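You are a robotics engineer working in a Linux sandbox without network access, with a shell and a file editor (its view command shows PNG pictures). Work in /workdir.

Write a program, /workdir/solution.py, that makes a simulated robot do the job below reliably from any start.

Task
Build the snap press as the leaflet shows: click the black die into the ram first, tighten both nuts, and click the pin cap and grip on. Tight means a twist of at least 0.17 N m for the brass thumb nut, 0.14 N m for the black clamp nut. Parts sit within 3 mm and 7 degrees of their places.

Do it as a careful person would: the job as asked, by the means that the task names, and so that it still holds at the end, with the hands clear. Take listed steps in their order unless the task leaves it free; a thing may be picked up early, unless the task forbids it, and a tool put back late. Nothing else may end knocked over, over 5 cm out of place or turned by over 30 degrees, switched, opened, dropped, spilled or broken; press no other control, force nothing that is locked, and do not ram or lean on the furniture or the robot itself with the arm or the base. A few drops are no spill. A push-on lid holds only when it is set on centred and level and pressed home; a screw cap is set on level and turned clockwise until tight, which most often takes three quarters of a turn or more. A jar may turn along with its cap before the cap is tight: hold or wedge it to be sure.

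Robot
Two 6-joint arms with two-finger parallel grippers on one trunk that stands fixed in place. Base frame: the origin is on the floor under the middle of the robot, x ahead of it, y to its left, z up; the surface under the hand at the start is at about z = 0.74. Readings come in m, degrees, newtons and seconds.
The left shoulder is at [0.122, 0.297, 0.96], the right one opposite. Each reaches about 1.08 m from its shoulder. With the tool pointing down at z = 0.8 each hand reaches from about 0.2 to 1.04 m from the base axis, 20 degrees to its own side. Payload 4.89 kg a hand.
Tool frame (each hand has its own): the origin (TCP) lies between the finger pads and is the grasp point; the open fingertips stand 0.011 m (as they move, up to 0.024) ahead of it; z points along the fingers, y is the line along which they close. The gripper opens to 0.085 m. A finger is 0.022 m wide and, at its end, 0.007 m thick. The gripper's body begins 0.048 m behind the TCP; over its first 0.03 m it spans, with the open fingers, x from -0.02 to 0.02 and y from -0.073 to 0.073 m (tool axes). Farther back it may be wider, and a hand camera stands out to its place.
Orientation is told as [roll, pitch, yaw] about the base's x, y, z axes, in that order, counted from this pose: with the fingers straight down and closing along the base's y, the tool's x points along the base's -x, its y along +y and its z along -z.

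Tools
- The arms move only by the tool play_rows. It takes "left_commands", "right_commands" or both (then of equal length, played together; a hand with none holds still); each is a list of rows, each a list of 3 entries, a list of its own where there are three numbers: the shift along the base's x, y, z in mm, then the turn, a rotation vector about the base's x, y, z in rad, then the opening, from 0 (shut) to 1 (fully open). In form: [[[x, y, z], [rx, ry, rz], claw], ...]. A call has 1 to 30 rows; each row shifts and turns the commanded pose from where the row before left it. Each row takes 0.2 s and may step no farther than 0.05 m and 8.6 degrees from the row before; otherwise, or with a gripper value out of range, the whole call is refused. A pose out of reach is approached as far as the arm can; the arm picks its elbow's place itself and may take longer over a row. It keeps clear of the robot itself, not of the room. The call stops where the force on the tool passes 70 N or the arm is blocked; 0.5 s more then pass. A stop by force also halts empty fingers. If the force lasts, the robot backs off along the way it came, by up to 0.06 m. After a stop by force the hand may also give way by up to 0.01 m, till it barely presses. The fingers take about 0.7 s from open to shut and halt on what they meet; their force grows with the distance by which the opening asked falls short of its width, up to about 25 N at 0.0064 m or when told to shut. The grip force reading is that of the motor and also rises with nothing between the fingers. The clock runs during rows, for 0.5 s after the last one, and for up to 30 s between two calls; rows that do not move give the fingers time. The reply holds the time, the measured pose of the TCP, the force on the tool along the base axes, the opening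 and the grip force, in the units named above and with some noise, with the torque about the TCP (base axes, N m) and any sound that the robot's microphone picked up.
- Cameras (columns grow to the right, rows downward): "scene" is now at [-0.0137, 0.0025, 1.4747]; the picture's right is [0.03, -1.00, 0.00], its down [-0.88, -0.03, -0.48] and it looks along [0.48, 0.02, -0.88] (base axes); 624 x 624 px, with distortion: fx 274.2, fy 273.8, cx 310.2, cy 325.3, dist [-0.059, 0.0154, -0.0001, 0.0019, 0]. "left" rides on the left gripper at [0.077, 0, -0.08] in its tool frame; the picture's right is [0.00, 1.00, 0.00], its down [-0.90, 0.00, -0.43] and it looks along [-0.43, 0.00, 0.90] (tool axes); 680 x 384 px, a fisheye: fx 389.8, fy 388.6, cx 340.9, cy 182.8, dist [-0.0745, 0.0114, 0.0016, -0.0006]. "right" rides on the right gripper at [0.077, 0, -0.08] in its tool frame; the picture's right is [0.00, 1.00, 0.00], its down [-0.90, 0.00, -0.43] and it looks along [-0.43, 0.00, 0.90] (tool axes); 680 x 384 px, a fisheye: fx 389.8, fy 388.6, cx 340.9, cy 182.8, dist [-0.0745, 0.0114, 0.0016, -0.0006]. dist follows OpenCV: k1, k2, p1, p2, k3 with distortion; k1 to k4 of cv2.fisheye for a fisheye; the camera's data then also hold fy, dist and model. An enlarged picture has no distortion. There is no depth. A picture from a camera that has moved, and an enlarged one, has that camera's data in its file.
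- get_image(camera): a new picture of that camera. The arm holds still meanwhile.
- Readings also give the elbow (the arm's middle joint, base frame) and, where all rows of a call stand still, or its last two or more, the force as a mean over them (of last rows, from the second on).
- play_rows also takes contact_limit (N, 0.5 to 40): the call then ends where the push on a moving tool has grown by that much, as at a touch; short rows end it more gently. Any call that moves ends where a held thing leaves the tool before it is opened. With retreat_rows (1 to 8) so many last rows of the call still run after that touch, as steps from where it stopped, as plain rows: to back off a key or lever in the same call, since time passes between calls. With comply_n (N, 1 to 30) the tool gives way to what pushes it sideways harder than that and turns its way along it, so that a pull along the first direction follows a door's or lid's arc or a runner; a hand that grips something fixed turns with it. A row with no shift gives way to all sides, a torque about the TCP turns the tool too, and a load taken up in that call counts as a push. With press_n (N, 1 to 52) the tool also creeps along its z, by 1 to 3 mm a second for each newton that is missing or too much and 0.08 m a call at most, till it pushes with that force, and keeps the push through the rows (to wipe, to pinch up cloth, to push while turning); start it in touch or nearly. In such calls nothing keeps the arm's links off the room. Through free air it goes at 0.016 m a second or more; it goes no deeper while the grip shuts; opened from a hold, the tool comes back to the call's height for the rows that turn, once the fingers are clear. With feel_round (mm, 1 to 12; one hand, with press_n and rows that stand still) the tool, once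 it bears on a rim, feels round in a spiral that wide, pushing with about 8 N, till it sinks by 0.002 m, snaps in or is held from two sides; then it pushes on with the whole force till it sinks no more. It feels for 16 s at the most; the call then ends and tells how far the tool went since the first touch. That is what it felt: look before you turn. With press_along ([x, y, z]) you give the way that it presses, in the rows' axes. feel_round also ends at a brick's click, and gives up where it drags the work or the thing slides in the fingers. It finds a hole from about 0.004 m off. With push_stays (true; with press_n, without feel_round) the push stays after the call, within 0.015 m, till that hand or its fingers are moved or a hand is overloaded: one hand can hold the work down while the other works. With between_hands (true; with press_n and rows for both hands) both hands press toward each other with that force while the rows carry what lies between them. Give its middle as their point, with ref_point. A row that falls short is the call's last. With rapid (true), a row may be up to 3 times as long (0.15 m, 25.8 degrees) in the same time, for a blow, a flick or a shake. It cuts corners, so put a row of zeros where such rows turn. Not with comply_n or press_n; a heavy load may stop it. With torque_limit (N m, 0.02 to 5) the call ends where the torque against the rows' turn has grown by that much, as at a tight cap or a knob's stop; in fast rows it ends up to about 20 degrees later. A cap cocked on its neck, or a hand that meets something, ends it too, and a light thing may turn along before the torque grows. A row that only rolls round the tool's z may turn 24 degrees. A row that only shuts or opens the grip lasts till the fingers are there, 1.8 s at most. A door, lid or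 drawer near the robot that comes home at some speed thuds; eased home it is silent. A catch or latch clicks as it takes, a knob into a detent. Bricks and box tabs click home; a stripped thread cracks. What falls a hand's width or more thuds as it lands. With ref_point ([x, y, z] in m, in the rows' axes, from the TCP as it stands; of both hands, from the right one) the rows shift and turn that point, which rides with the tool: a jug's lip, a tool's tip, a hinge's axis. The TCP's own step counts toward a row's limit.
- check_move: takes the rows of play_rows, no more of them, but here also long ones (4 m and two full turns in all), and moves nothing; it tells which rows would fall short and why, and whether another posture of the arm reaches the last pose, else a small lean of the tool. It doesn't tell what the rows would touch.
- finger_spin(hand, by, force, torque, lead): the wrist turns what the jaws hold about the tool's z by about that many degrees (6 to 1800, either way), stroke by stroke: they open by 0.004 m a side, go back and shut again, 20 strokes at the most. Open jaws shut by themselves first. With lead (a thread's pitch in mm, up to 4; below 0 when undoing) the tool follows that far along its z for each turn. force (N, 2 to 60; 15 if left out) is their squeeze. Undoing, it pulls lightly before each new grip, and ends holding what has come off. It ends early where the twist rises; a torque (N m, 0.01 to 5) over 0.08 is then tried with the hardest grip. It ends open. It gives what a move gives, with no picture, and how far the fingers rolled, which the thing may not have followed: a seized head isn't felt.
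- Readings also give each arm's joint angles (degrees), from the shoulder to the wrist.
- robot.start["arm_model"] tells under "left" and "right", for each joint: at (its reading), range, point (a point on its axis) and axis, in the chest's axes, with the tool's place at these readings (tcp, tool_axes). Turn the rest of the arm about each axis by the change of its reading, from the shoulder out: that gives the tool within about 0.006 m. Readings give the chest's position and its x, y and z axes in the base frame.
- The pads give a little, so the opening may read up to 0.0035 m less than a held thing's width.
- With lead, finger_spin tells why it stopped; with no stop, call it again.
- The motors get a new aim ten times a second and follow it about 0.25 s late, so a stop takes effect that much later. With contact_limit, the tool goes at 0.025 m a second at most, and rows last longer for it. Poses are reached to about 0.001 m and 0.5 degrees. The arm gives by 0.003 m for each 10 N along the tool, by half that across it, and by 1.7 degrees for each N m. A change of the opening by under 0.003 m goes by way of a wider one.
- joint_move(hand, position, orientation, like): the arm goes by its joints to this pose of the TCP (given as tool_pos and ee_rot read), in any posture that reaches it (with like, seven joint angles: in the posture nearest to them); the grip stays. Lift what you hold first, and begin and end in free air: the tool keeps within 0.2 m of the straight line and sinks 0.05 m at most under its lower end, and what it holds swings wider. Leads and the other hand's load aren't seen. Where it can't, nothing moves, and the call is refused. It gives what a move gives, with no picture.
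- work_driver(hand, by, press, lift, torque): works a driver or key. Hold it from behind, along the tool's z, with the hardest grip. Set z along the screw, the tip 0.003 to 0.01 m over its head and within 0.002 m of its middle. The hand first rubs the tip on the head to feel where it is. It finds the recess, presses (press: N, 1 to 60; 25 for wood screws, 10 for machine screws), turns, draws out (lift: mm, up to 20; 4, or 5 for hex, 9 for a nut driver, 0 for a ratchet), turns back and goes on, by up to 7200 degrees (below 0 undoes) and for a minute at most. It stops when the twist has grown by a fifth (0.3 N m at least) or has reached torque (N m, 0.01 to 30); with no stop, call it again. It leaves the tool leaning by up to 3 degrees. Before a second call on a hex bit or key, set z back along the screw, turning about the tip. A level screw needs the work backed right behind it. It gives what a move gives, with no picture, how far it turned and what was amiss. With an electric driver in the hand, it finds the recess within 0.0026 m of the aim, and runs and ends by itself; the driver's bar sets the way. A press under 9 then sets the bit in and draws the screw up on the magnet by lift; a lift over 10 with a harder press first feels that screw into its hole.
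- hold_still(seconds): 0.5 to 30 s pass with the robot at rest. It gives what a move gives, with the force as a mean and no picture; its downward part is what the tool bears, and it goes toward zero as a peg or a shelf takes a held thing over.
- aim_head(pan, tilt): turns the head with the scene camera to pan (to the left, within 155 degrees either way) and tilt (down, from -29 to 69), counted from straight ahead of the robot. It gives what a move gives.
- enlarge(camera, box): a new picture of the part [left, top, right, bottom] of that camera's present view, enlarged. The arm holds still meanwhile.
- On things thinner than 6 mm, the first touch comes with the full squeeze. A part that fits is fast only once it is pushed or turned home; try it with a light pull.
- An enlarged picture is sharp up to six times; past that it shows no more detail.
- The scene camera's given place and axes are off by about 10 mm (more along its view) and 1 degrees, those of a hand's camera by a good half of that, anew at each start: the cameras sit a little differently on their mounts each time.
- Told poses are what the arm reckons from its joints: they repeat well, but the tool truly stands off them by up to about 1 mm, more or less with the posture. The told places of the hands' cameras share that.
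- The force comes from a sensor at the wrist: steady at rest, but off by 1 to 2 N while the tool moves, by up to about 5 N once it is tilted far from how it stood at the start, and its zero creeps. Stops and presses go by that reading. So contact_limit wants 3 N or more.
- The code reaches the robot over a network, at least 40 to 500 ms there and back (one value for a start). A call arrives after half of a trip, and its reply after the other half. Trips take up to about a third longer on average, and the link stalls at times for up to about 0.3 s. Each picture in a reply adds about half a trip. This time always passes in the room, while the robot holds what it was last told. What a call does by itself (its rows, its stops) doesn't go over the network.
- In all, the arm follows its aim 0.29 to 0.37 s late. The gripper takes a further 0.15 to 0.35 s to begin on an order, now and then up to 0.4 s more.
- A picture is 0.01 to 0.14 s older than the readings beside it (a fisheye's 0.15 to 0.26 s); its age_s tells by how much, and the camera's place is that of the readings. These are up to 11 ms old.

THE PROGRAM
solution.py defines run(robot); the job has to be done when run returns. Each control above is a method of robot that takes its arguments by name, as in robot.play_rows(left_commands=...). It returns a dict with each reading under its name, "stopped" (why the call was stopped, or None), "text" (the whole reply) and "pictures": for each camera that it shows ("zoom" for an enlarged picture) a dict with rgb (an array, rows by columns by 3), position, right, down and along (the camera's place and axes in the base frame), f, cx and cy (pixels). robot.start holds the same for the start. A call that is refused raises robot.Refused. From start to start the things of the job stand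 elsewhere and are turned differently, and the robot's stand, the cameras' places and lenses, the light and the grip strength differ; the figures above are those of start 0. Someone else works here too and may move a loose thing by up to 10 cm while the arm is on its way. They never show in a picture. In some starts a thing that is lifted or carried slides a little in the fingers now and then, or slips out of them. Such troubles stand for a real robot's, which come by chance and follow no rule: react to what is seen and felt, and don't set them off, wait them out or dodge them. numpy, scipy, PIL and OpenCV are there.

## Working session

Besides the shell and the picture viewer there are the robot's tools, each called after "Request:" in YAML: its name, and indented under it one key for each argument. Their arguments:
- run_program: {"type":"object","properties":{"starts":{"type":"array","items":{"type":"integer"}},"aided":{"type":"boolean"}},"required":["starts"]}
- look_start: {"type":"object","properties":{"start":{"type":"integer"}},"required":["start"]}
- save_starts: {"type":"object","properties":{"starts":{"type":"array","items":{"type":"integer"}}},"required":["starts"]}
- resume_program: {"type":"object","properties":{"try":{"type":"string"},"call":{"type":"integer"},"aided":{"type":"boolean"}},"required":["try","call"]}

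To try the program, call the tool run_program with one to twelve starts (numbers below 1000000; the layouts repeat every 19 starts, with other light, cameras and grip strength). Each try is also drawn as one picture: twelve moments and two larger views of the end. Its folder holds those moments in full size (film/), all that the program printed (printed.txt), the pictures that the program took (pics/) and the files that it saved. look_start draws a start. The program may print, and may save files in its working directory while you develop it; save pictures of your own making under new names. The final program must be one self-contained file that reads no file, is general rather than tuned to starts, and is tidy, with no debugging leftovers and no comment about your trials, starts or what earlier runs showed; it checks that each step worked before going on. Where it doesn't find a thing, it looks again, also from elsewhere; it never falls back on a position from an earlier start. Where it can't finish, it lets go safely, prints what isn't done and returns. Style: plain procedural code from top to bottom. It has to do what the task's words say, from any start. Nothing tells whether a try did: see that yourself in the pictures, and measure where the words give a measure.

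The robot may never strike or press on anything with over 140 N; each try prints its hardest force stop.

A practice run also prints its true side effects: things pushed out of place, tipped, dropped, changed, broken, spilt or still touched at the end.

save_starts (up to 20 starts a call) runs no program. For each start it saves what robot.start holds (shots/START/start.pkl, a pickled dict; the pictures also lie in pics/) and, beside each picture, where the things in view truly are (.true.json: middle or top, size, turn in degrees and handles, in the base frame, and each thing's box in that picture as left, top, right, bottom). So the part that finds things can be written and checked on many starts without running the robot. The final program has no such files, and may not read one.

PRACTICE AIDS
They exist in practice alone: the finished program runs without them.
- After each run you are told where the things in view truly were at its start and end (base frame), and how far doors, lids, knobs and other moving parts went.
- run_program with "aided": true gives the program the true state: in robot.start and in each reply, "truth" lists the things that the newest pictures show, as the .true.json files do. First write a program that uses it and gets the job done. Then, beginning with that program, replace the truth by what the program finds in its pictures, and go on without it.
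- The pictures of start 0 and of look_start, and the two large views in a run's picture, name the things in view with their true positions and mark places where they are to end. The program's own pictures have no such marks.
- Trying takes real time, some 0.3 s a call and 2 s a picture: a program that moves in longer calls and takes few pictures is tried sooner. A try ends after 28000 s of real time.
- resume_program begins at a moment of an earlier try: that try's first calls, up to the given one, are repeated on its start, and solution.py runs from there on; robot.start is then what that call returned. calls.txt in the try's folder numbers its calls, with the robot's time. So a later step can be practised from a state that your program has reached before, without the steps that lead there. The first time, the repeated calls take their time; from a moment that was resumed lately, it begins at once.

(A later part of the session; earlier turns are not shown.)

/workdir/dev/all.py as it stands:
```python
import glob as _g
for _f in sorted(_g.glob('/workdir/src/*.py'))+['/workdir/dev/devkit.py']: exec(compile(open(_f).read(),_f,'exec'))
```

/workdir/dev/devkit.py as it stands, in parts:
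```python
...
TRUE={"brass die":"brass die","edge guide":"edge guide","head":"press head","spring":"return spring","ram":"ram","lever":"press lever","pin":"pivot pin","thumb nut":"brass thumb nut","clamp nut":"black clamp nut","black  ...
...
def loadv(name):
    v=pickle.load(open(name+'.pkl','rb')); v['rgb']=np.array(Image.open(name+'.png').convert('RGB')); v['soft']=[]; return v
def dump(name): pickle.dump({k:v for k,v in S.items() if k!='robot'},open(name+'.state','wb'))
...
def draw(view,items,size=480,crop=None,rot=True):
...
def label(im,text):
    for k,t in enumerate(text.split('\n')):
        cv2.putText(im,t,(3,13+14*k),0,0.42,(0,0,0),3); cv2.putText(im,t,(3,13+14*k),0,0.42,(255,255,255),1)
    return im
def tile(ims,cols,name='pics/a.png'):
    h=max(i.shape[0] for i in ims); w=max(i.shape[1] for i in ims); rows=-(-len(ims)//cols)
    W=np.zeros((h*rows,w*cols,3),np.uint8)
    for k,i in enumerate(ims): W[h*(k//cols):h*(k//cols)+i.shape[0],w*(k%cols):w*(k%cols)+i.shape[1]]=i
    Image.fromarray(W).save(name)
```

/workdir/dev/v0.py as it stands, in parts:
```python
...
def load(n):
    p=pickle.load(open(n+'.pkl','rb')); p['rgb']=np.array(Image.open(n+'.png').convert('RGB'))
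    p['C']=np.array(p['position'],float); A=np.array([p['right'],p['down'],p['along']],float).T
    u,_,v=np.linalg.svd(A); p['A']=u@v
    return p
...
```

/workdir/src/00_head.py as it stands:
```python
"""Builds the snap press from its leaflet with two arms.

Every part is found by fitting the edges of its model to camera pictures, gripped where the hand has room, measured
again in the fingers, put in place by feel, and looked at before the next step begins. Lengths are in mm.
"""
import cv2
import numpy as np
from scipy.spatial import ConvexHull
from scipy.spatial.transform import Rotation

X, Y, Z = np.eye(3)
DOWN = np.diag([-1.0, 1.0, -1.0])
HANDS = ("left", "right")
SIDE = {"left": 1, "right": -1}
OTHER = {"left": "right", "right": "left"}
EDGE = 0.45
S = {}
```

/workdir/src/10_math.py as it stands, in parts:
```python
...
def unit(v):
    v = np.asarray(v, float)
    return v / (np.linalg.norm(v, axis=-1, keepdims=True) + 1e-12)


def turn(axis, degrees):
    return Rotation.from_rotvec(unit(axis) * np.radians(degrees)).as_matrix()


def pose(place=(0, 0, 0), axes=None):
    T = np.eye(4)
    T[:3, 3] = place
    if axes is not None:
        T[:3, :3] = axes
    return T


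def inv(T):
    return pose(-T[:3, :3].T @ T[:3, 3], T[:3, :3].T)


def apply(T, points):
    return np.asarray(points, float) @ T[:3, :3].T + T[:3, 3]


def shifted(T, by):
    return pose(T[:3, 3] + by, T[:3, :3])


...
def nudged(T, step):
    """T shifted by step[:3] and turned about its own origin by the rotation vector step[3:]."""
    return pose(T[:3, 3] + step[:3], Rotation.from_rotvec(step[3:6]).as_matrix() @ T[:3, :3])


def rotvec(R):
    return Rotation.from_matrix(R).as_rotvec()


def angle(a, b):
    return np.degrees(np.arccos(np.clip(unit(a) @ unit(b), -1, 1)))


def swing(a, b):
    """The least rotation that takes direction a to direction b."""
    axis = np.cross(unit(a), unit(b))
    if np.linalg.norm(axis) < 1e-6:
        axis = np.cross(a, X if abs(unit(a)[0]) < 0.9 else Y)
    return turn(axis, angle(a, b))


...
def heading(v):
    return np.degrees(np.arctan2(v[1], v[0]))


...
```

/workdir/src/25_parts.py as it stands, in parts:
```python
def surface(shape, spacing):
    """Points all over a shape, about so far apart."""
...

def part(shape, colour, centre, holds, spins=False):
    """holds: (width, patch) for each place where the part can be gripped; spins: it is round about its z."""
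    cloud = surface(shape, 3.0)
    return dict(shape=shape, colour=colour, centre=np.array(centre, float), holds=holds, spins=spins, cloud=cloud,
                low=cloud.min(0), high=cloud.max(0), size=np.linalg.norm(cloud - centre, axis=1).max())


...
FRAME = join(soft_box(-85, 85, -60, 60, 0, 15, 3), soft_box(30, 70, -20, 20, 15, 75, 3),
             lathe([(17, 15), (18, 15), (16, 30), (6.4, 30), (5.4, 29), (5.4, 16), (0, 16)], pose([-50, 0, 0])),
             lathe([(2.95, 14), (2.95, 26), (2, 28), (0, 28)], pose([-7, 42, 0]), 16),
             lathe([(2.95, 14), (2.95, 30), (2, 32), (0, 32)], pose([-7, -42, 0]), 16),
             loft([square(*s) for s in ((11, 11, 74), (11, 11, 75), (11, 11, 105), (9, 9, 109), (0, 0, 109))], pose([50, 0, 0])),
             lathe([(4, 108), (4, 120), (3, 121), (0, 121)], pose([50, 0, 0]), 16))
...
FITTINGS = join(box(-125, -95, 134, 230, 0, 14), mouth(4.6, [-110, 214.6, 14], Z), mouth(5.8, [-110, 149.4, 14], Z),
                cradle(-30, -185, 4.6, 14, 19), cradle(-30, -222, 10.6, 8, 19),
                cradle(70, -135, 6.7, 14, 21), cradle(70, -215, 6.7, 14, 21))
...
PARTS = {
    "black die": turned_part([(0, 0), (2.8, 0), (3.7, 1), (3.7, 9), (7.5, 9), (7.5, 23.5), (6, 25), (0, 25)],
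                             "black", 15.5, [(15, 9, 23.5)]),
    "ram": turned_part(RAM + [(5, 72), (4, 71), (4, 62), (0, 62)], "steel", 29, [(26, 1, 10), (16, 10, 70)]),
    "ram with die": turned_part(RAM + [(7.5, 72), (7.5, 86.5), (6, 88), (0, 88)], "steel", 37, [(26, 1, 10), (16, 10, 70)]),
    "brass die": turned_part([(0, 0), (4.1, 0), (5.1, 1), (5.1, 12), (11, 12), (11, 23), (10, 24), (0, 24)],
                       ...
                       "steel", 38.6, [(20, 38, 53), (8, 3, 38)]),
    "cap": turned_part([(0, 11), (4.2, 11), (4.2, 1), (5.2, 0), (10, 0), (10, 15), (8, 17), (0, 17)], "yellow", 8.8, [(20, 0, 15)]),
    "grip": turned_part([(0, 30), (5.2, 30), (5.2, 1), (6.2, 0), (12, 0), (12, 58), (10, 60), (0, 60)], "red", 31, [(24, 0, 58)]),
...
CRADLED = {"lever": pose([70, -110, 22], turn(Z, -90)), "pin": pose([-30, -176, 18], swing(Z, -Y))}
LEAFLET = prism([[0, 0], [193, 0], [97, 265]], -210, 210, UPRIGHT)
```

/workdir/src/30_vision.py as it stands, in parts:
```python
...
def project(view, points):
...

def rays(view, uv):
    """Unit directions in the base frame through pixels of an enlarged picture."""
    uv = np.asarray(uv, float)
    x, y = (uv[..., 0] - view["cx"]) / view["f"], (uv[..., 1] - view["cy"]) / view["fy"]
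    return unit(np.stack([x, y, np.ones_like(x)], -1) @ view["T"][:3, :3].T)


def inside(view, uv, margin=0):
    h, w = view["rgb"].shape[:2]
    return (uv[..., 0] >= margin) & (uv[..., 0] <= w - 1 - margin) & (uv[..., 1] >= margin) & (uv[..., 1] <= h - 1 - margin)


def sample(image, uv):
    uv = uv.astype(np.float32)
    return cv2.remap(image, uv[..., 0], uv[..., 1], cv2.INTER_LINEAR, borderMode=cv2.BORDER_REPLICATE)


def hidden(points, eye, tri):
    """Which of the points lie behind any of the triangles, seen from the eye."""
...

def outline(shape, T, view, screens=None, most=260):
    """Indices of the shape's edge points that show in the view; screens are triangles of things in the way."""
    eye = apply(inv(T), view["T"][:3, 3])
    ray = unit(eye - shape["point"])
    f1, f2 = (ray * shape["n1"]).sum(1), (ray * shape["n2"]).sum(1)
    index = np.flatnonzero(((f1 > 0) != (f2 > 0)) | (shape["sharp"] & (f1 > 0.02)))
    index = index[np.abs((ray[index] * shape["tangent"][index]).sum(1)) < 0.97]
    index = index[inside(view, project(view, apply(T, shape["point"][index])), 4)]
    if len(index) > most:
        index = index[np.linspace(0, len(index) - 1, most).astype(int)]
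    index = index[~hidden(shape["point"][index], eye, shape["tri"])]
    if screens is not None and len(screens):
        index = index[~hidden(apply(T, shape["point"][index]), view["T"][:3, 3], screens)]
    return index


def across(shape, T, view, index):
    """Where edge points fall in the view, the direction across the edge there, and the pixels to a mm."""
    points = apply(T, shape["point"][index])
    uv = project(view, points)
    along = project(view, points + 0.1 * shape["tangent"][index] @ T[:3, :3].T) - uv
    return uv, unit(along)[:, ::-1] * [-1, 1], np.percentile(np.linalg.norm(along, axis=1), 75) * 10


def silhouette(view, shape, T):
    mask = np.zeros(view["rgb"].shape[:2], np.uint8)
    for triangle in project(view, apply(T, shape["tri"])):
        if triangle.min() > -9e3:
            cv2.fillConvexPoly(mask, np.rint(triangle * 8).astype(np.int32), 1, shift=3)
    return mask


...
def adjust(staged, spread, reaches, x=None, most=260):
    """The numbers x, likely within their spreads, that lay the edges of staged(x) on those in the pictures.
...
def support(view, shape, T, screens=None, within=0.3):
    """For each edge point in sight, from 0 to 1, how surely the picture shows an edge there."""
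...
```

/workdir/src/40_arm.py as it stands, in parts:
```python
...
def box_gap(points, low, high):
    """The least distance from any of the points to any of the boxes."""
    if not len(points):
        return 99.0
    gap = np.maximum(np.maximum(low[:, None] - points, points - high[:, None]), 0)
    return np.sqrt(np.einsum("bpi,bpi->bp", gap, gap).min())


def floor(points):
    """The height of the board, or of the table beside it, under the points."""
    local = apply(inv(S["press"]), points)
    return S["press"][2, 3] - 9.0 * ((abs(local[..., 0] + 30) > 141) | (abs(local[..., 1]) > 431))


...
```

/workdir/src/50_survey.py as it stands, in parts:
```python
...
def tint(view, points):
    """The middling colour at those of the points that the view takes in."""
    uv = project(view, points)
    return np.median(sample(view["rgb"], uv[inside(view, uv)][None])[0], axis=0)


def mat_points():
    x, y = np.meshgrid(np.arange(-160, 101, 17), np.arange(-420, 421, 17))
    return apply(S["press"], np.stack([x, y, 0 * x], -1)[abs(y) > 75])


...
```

View /workdir/pics/a.png

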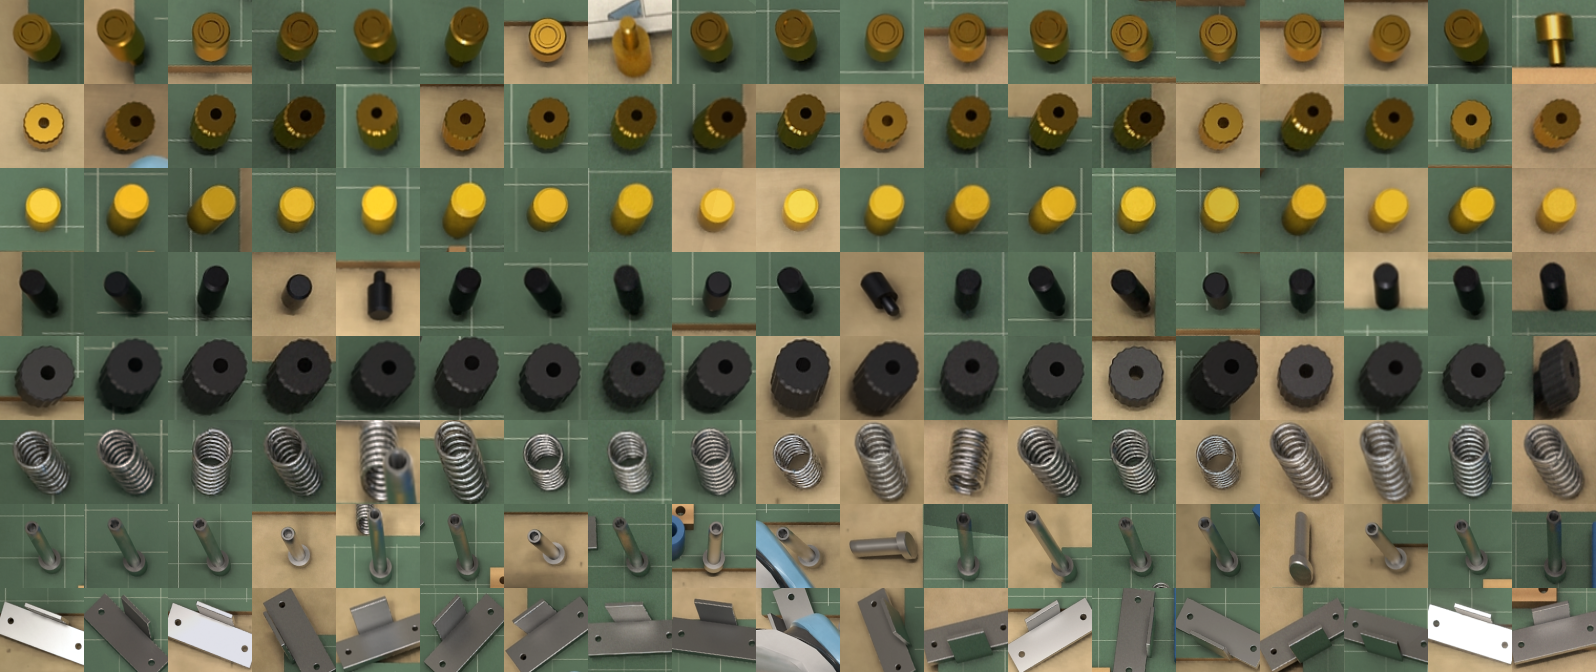

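```bash
cd /workdir && python3 - <<'E'
s=open('src/25_parts.py').read()
s=s.replace('''def part(shape, colour, centre, holds, spins=False):''','''def rests(hull, centre, spins):
    """The directions, in a part's own axes, that can point down while it lies still on a flat table."""
    if spins:
        radius = np.hypot(hull[:, 0], hull[:, 1])
        hull, centre = np.c_[np.r_[radius, -radius], np.tile(hull[:, 2], 2)].round(1), centre[::2]
    faces, found = ConvexHull(hull).equations, []
    normal, gap = faces[:, :-1], -faces[:, :-1] @ centre - faces[:, -1]
    for i in np.argsort(gap):
        down = np.array([abs(normal[i, 0]), 0, normal[i, 1]]) if spins else normal[i]
        if gap[i] <= gap[normal @ normal[i] > np.cos(np.radians(8))].min() and all(angle(down, d) > 12 for d in found):
            leaning = unit(normal[i] + 0.07 * unit(np.random.default_rng(0).normal(size=(60, len(centre)))))
            if ((hull - centre) @ leaning.T).max(0).min() > gap[i]:
                found.append(down)
    return found


def part(shape, colour, centre, holds, spins=False):''')
s=s.replace('''    cloud = surface(shape, 3.0)
    return dict(shape=shape, colour=colour, centre=np.array(centre, float), holds=holds, spins=spins, cloud=cloud,
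''','''    cloud, centre, hull = surface(shape, 3.0), np.array(centre, float), shape["tri"].reshape(-1, 3)
    hull = hull[ConvexHull(hull).vertices]
    return dict(shape=shape, colour=colour, centre=centre, holds=holds, spins=spins, cloud=cloud, rests=rests(hull, centre, spins),
                skin=np.vstack([hull, cloud[::3]]),
''')
open('src/25_parts.py','w').write(s)
s=open('src/30_vision.py').read()
s=s.replace('''def outline(shape, T, view, screens=None, most=260):''','''def outline(shape, T, view, screens=None, most=260, rough=False):''')
s=s.replace('''    index = index[~hidden(shape["point"][index], eye, shape["tri"])]
''','''    if not rough:
        index = index[~hidden(shape["point"][index], eye, shape["tri"])]
''')
s=s.replace('''def inside(view''','''def pixels_per_mm(view, point):
    ray = unit(point - view["T"][:3, 3])
    side = unit(np.cross(ray, view["T"][:3, 1]))
    return np.sqrt(abs(np.linalg.det(project(view, point + np.array([side, np.cross(ray, side)])) - project(view, point))))


def inside(view''')
s=s.replace('''def rays(view, uv):
    """Unit directions in the base frame through pixels of an enlarged picture."""
    uv = np.asarray(uv, float)
    x, y = (uv[..., 0] - view["cx"]) / view["f"], (uv[..., 1] - view["cy"]) / view["fy"]
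    return unit(np.stack([x, y, np.ones_like(x)], -1) @ view["T"][:3, :3].T)
''','''def spot_at(view, uv, height):
    """The point at that height that shows at the pixel uv of an enlarged picture."""
    ray = view["T"][:3, :3] @ [(uv[0] - view["cx"]) / view["f"], (uv[1] - view["cy"]) / view["fy"], 1]
    return view["T"][:3, 3] + ray * (height - view["T"][2, 3]) / min(ray[2], -0.05)
''')
s+='''

def cropped(view, uv, half, zoom):
    """The square of the view within half pixels of uv, scaled by zoom."""
    size, corner = int(2 * half * zoom) + 1, np.asarray(uv) - half
    rgb = cv2.getRectSubPix(view["rgb"], (2 * int(half) + 9,) * 2, (float(uv[0]), float(uv[1])))
    rgb = cv2.GaussianBlur(rgb, (0, 0), 0.4 / zoom) if zoom < 0.8 else rgb
    start = (int(half) + 4 - half) * zoom
    rgb = cv2.warpAffine(rgb, np.array([[zoom, 0, -start], [0, zoom, -start]]), (size, size))
    return dict(view, rgb=rgb, soft=[], f=view["f"] * zoom, fy=view["fy"] * zoom,
                cx=(view["cx"] - corner[0]) * zoom, cy=(view["cy"] - corner[1]) * zoom)


def hue(view, colour):
    """From 0 to 1 for each pixel, how much it has the colour of that name; the green of the board sets the white."""
    rgb = cv2.GaussianBlur(view["rgb"].astype(np.float32), (0, 0), 0.8) * (MAT / S["mat"][view["camera"]]).astype(np.float32)
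    r, g, b = np.moveaxis(np.log(rgb + 6), 2, 0)
    red, blue, light = r - g, b - g, g - np.log(MAT[1] + 6)
    ramp = lambda v, low, high: ((v - low) / (high - low)).clip(0, 1)
    neutral = ramp(blue, -0.19, -0.11) * ramp(blue, 0.16, 0.09) * ramp(red, -0.16, -0.09) * ramp(red, 0.2, 0.12)
    if colour == "steel":
        return neutral * ramp(light, -1.1, -0.8)
    if colour == "black":
        return np.maximum(neutral * ramp(light, -0.2, -0.45), ramp(light, -0.9, -1.2) * ramp(abs(blue), 0.5, 0.35) * ramp(blue, 0.25, 0.1) * ramp(red, 0.5, 0.3))
    if colour == "blue":
        return ramp(blue, 0.05, 0.16) * ramp(red, -0.05, -0.2)
    if colour == "red":
        return ramp(red, 0.5, 0.8)
    return ramp(blue, -0.47, -0.65) * ramp(red, 0.8, 0.6)


def scan(view, shape, colour, points, poses, middle, size, window):
    """For each pose, how well the shape fits at best when it is slid in the picture by up to window mm, and that slide."""
    scale = pixels_per_mm(view, middle)
    zoom = min(26 / size / scale, 1.5)
    small = cropped(view, project(view, middle), (1.6 * size + window) * scale + 4, zoom)
    picture = np.sqrt(small["rgb"].astype(np.float32) + 8)
    du, dv = (cv2.Sobel(picture, -1, *d) / 4 for d in ((1, 0), (0, 1)))
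    e = np.array([np.linalg.norm(du * np.cos(a) + dv * np.sin(a), axis=2) for a in np.arange(8) * np.pi / 8])
    e = np.maximum(e - np.roll(e, 4, 0), 0) ** 2
    maps = [cv2.GaussianBlur(cv2.dilate(m / (m + 0.5), np.ones((3, 3))), (0, 0), 0.7) for m in e] + [hue(small, colour)]
    maps, side = np.array(maps, np.float32).ravel(), len(picture)
    steps = np.arange(-int(window * scale * zoom / 2), int(window * scale * zoom / 2) + 1) * 2
    slides = np.stack(np.meshgrid(steps, steps), -1).reshape(-1, 2)
    found = []
    for T in poses:
        index = outline(shape, T, small, most=90, rough=True)
        if len(index) > 5:
            uv, normal, _ = across(shape, T, small, index)
            way = np.rint(np.arctan2(normal[:, 1], normal[:, 0]) * 8 / np.pi).astype(int) % 8
            body = np.unique(np.rint(project(small, apply(T, points)) / 5).astype(int) @ [5, 5 * side]) + 8 * side ** 2
            edge, body = (maps.take(at[:, None] + slides @ [1, side], mode="clip") for at in (np.rint(uv).astype(int) @ [1, side] + way * side ** 2, body))
            score = edge.mean(0) + (0.15 if colour == "steel" else 0.5) * (body - 0.5).sum(0) / np.sqrt(50 * len(body))
            found.append((score.max(), T, slides[score.argmax()] / zoom))
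    return sorted(found, key=lambda f: -f[0])
'''
open('src/30_vision.py','w').write(s)
s=open('src/00_head.py').read()
s=s.replace('EDGE = 0.45\n','EDGE = 0.45\nMAT = np.array([87.0, 107.0, 86.0])\n')
open('src/00_head.py','w').write(s)
E
cat > src/55_find.py <<'E'


# ---------------------------------------------------------------- finding parts

def middle(name, T):
    return apply(T, PARTS[name]["centre"])


def ground_gap(name, T):
    points = apply(T, PARTS[name]["skin"])
    return (points[:, 2] - floor(points)).min()


def grounded(name, T, eye):
    """T slid along the line of sight till the part rests on the board or table."""
    ray = middle(name, T) - eye
    for _ in range(2):
        T = shifted(T, -ray * ground_gap(name, T) / ray[2])
    return T


def may_lean(name, T):
    """Whether the part lies over the board's edge or against one of its fittings."""
    points = apply(T, PARTS[name]["skin"])
    heights = floor((points[:, None] + 3 * np.array([X, Y, -X, -Y])).reshape(-1, 3))
    low, high = points.min(0)[None], points.max(0)[None]
    return np.ptp(heights) > 1 or box_gap(apply(S["press"], S["fixed"][S["fixed"][:, 2] > 3]), low, high) < 4


def nearest_rest(name, T):
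    """The least rotation that would lay the part in one of its resting poses."""
    down = -T[2, :3]
    ways = PARTS[name]["rests"]
    if PARTS[name]["spins"]:
        ways = [turn(Z, heading(down)) @ way for way in ways]
    return swing(T[:3, :3] @ min(ways, key=lambda way: angle(way, down)), -Z)


def fit(views, name, T, spread, reaches, screens=None):
    """The pose near T that fits the views best; spread is how far off T may be, in mm and degrees about the base's axes."""
    centre = pose(middle(name, T))
    moved = lambda x: nudged(centre, x) @ inv(centre) @ T
    spread = np.r_[spread[:3], np.radians(spread[3:])]
    return moved(adjust(lambda x: [(view, PARTS[name]["shape"], moved(x), screens) for view in views], spread, reaches))


def likeness(view, name, T, screens=None):
    """About 1 where the picture shows the part at T, and under 0.5 where it does not."""
    info, centre = PARTS[name], middle(name, T)
    scale = pixels_per_mm(view, centre)
    edges = support(view, info["shape"], T, screens, 0.3 + 0.35 / scale + 0.3 * (name == "spring")).mean()
    small = cropped(view, project(view, centre), (1.4 * info["size"] + 6) * scale, min(1, 45 / info["size"] / scale))
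    body, colour = silhouette(small, info["shape"], T), hue(small, info["colour"])
    free = np.ones_like(body) if screens is None else 1 - silhouette(small, dict(tri=screens), np.eye(4))
    halo = (cv2.dilate(body, np.ones((11, 11))) - cv2.dilate(body, np.ones((3, 3)))) * free
    filled, spilt = ((colour * mask).sum() / (mask.sum() + 1) for mask in (body * free, halo))
    return edges + 0.4 * (min(filled * (2.5 if info["colour"] == "steel" else 1.2), 1) - 1.5 * spilt)


def identify(view, name, uv, window):
    """The best pose of the part near the pixel uv, with its likeness."""
    info, eye = PARTS[name], view["T"][:3, 3]
    centred = lambda R, at: grounded(name, pose(spot_at(view, at, S["press"][2, 3]) - R @ info["centre"], R), eye)
    poses = [centred(turn(Z, yaw) @ swing(down, -Z), uv) for down in info["rests"]
             for yaw in ([0] if info["spins"] and abs(down[2]) > 0.99 else range(0, 360, 12 if info["spins"] else 8))]
    still = len(poses)
    if info["spins"] and any(may_lean(name, T) for T in poses[::6]):
        poses += [centred(turn(Z, yaw) @ turn(Y, tilt), uv) for tilt in (20, 42, 65, 115, 140) for yaw in range(0, 360, 24)]
    tried, best = [], (-1, None)
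    for _, T, slide in scan(view, info["shape"], info["colour"], info["cloud"], poses, middle(name, poses[0]), info["size"], window):
        axes = T[:3, 2:3] if info["spins"] else T[:3, :3]
        if all(np.abs(axes - other).max() > 0.3 for other in tried):
            tried.append(axes)
            resting = any(T is other for other in poses[:still])
            T = centred(T[:3, :3], uv + slide)
            lean = 15 if not resting else 6 if may_lean(name, T) else 0.2
            coarse = max(info["size"] / 11, 2)
            for reaches in ((coarse, coarse * 0.6), (coarse * 0.5, 0.8, 0.6)):
                T = grounded(name, fit([view], name, T, [5, 5, 0.3, lean, lean, 10], reaches), eye)
            tilt = np.degrees(np.linalg.norm(rotvec(nearest_rest(name, T))))
            best = max(best, (likeness(view, name, T) - min(tilt, 20) * 0.003, T), key=lambda b: b[0])
            if len(tried) == 5:
                break
    return best


def blobs(view, colour, known):
    """The middles, in pixels, and the areas, in square mm, of the patches of a colour outside the known mask."""
    scale = pixels_per_mm(view, spot_at(view, np.array(view["rgb"].shape[1::-1]) / 2, S["press"][2, 3]))
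    disc = lambda mm: cv2.getStructuringElement(cv2.MORPH_ELLIPSE, (int(mm * scale) | 1,) * 2)
    mask = (hue(view, colour) > 0.5).astype(np.uint8) * (1 - cv2.dilate(known, disc(4)))
    if colour == "steel":
        mask = cv2.morphologyEx(mask, cv2.MORPH_CLOSE, disc(2.5))
    mask = cv2.morphologyEx(cv2.morphologyEx(mask, cv2.MORPH_OPEN, disc(3.5)), cv2.MORPH_CLOSE, disc(7))
    _, _, stats, middles = cv2.connectedComponentsWithStats(mask)
    return [(uv, area / scale ** 2) for uv, area in zip(middles[1:], stats[1:, 4]) if area > 30 * scale ** 2]


def search(view, names):
    """Looks for the named parts in an enlarged picture; returns the likeness and pose of each that it finds."""
    P = S["press"]
    things = [(FRAME, P), (FITTINGS, P)] + [(PARTS[name]["shape"], T) for name, T in S["at"].items() if name not in names]
    things += [(LEAFLET, S["leaflet at"])] * ("leaflet at" in S)
    known = np.max([silhouette(view, *thing) for thing in things], axis=0)
    guesses = []
    for colour in sorted({PARTS[name]["colour"] for name in names}):
        for uv, area in blobs(view, colour, known):
            for name in names:
                extent = np.sort(PARTS[name]["high"] - PARTS[name]["low"])
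                share = area / (extent[1] * extent[2])
                if PARTS[name]["colour"] == colour and (0.02 if colour == "steel" else 0.1) < share < 3.5:
                    window = PARTS[name]["size"] * (0.9 if colour == "steel" or share < 0.35 else 0.45)
                    guesses.append(identify(view, name, uv, window) + (name,))
    found = {}
    for score, T, name in sorted(guesses, key=lambda g: -g[0]):
        if score > 0.5 and name not in found and not any(overlap(name, T, other, U) for other, (_, U) in found.items()):
            found[name] = score, T
    S["guesses"] = guesses
    return found


def overlap(name, T, other, U):
    """Whether two parts at these poses would take up the same room."""
    near = lambda a, A, b, B: np.linalg.norm(apply(A, PARTS[a]["cloud"]) - middle(b, B), axis=1).min() < 12
    return near(name, T, other, U) or near(other, U, name, T)
E
sed -i 's/"yellow", 8.8/"brass", 8.8/' src/25_parts.py
cat >> src/50_survey.py <<'E'


def find_leaflet(view):
    """The pose of the leaflet that stands behind the board, from its white face; None if none shows."""
    P = S["press"]
    paper = (hue(view, "steel") > 0.3) | (view["rgb"].min(2) > 235)
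    paper = cv2.morphologyEx(paper.astype(np.uint8), cv2.MORPH_OPEN, np.ones((3, 3)))
    paper = cv2.morphologyEx(paper, cv2.MORPH_CLOSE, np.ones((25, 25))).astype(np.float32)
    y, up = np.meshgrid(np.arange(-250, 251, 10.0) + 5, np.arange(-35, 100, 10.0))
    face = np.stack([up * np.where(up > 0, 97 / 265, 1), y, up.clip(0)], -1).reshape(-1, 3)
    sign = np.where((abs(y) < 210) & (up > 0), 1.0, -1.0).ravel()
    guesses = [P @ pose([x, side, -9], turn(Z, yaw)) for x in range(115, 260, 8) for side in range(-200, 201, 10) for yaw in range(-24, 25, 3)]
    scores = (sample(paper, project(view, np.array([apply(T, face) for T in guesses]))) - 0.5) @ sign / len(sign)
    if scores.max() < 0.2:
        return None
    moved = lambda x: nudged(guesses[scores.argmax()], [x[0], x[1], 0, 0, 0, x[2]] * np.ones(6))
    return moved(adjust(lambda x: [(view, LEAFLET, moved(x), apply(P, FRAME["tri"]))], [8, 8, 0.05], (6, 4, 2)))
E
cat > dev/u6.py <<'E'
exec(open('dev/all.py').read())
import sys
LOOSE=[n for n in TRUE if n not in CRADLED]
if len(sys.argv)==1:
    for n in PARTS: print(n,np.array(PARTS[n]['rests']).round(2).tolist())
for s in [int(a) for a in sys.argv[1:]] or range(19):
    S.clear(); S.update(pickle.load(open(f'D/s{s}.state','rb'))); pv=loadv(f'D/pv{s}')
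    T={t['name']:t for t in pickle.load(open(f'G/{s}/truth.pkl','rb'))}
    f0=np.array(T['press frame']['centre'])*1000*[1,1,0]+[0,0,749.3]
    S['mat']={'scene':tint(pv,mat_points())}; S['at']={n:S['press']@P for n,P in CRADLED.items()}
    t0=time.time(); L=find_leaflet(pv); t1=time.time()
    if L is not None: S['leaflet at']=L; le=apply(inv(S['press'])@L,[96.5,0,132])-(np.array(T['snap press leaflet']['centre'])*1000-f0)
    f=search(pv,LOOSE); out=[]
    for n in LOOSE:
        if n not in f: out.append(f'{n}:MISSING'); continue
        c=apply(inv(S['press'])@f[n][1],(PARTS[n]['low']+PARTS[n]['high'])/2); e=np.linalg.norm(c-(np.array(T[TRUE[n]]['centre'])*1000-f0))
        tl=angle(f[n][1][:3,2],Z)-T[TRUE[n]]['tilt']
        out.append(f'{f[n][0]:.2f}'+(f'[{n} e{e:.0f} t{tl:.0f}]' if e>3 or abs(tl)>5 else ''))
    print(s,f'{t1-t0:.1f}s {time.time()-t1:.0f}s n{len(S["guesses"])} L',None if L is None else le.round(),*out,flush=True)
    S['at'].update({n:v[1] for n,v in f.items()}); dump(f'D/f{s}')
E
python3 dev/u6.py
```

```text
black die [[1.0, 0.0, 0.0], [0.0, 0.0, 1.0], [0.0, 0.0, -1.0]]
ram [[1.0, 0.0, 0.08], [0.0, 0.0, -1.0], [0.0, 0.0, 1.0]]
ram with die [[1.0, 0.0, 0.07], [0.0, 0.0, -1.0], [0.0, 0.0, 1.0]]
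brass die [[0.0, 0.0, 1.0], [1.0, 0.0, -0.0], [0.88, 0.0, -0.47], [0.0, 0.0, -1.0]]
edge guide [[-0.0, -0.0, -1.0], [0.52, 0.0, 0.85], [-1.0, -0.0, -0.0]]
thumb nut [[0.0, 0.0, 1.0], [0.0, 0.0, -1.0], [1.0, 0.0, -0.0], [0.81, 0.0, -0.59]]
head [[-0.04, -1.0, -0.0], [-0.04, 1.0, -0.0], [0.0, 0.0, -1.0], [0.6, 0.0, 0.8], [-0.77, 0.0, 0.64], [1.0, 0.0, 0.0]]
clamp nut [[0.0, 0.0, 1.0], [0.0, 0.0, -1.0], [1.0, 0.0, -0.0]]
spring [[1.0, 0.0, -0.0], [0.0, 0.0, -1.0], [0.0, 0.0, 1.0]]
lever [[0.0, 1.0, -0.0], [0.0, -1.0, 0.0], [-0.0, 0.0, 1.0], [0.0, -0.0, -1.0], [-1.0, 0.0, -0.0], [1.0, -0.0, 0.0]]
pin [[0.99, 0.0, -0.17], [0.0, 0.0, 1.0], [0.0, 0.0, -1.0]]
cap [[0.0, 0.0, 1.0], [0.0, 0.0, -1.0], [1.0, 0.0, -0.0]]
grip [[1.0, 0.0, 0.0], [0.0, 0.0, 1.0], [0.0, 0.0, -1.0]]
0 1.6s 6s n44 L [ 5. -0. -1.] 1.03 1.05 1.08 1.05 1.05 1.18 1.04 1.02 1.20 1.15
1 1.6s 7s n63 L [ 4. -0. -1.] 1.02 1.13 1.07 1.05 1.09 1.11 0.93 1.01 1.26 1.13
2 1.7s 8s n66 L [ 3. -1. -1.] 1.09 0.99 1.10 1.17 1.09 1.18 1.01 1.14 1.21 1.12
3 1.5s 6s n49 L [ 5. -1. -1.] 1.05 1.11 1.12 1.14 1.15 1.17 1.01 1.06 1.32 1.15
4 1.6s 8s n70 L [ 6. -0. -1.] 1.00 0.82[edge guide e7 t-5] 1.07 0.77[spring e600 t-0] 0.95 1.10 1.00 1.00 1.19 1.09
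5 1.5s 6s n53 L [ 6.  1. -1.] 1.08 1.11 0.79 1.15 1.04 1.10 1.02 1.15 1.16 1.15
6 1.5s 7s n45 L [ 4. -1. -1.] 0.83[brass die e207 t0] 1.11 1.12 1.16 1.18 1.09 1.00 1.11 0.74[grip e13 t0] 1.24[cap e210 t0]
7 1.7s 7s n65 L [ 5.  1. -1.] 1.03 1.10 1.06 1.10 1.05 1.15 1.04 1.07 1.17 1.09
8 1.5s 7s n58 L [ 6.  1. -1.] 1.03 1.21 1.12 1.16 1.16 1.13 0.91 1.03 1.21 1.22
9 1.4s 6s n46 L [ 3. -1. -1.] 1.02 edge guide:MISSING 1.14 1.14 1.06 1.19 0.97 1.14 1.19 1.24
10 1.5s 7s n56 L [ 4.  1. -1.] 1.07 0.93[edge guide e5 t-1] 1.10 1.14[spring e1 t180] 1.15 1.11 0.96 1.11[black die e941 t-0] 1.13 1.10
11 1.5s 6s n51 L [ 6. -0. -1.] 1.01 1.07 1.06 1.12[spring e162 t-0] 1.04 1.13 1.05 1.09 1.13 1.11
12 1.4s 7s n59 L [ 5. -1. -1.] 1.04 1.08 1.13 0.91[spring e3 t21] 0.99 1.16 1.05 1.13 1.17 1.11
13 1.5s 6s n48 L [ 5.  1. -1.] 1.09 1.04 1.09 1.11 1.00 1.18 0.64[clamp nut e387 t90] 1.08 1.24 1.12
14 1.5s 6s n48 L [ 5. -1. -1.] 1.11 1.10 1.12 1.21 1.13 1.17 0.95 1.05 1.19 1.16
15 1.6s 7s n60 L [ 4.  1. -1.] 0.86[brass die e351 t0] 1.12 1.15 1.20[spring e1 t180] 1.14 1.11 1.02 1.12 1.19 1.11[cap e356 t1]
16 1.5s 7s n64 L [ 6.  0. -1.] 0.98 1.04 1.06 1.10[spring e1 t180] 1.00 1.12 0.98 0.92[black die e2 t14] 1.13 1.11
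17 1.5s 7s n54 L [ 5.  0. -1.] 1.04 0.99 1.13 1.15 1.10 1.14 1.07 1.09 0.97[grip e2 t180] 1.08
18 1.5s 9s n81 L [ 6. -1. -1.] 0.91 1.13[edge guide e3 t3] 0.76 1.25[spring e1 t180] 1.02 1.12 0.85[clamp nut e3 t1] 0.94[black die e12 t82] 1.18 1.15
```

```bash
cd /workdir && cat > dev/u7.py <<'E'
exec(open('dev/all.py').read())
import sys
ims=[]
for a in sys.argv[1:]:
    s,n=a.split(':'); S.clear(); S.update(pickle.load(open(f'D/f{s}.state','rb'))); pv=loadv(f'D/pv{s}')
    ims.append(label(draw(pv,[(PARTS[n]['shape'],S['at'][n])],260,1.7),a))
tile(ims,6)
E
python3 dev/u7.py "4:edge guide" 4:spring 6:grip "10:edge guide" "10:black die" 11:spring 12:spring "13:clamp nut" "16:black die" 17:grip "18:black die" "18:head" "18:brass die" "18:clamp nut" 5:head "6:cap" "18:edge guide" "4:ram"
```

```text
(no output)
```

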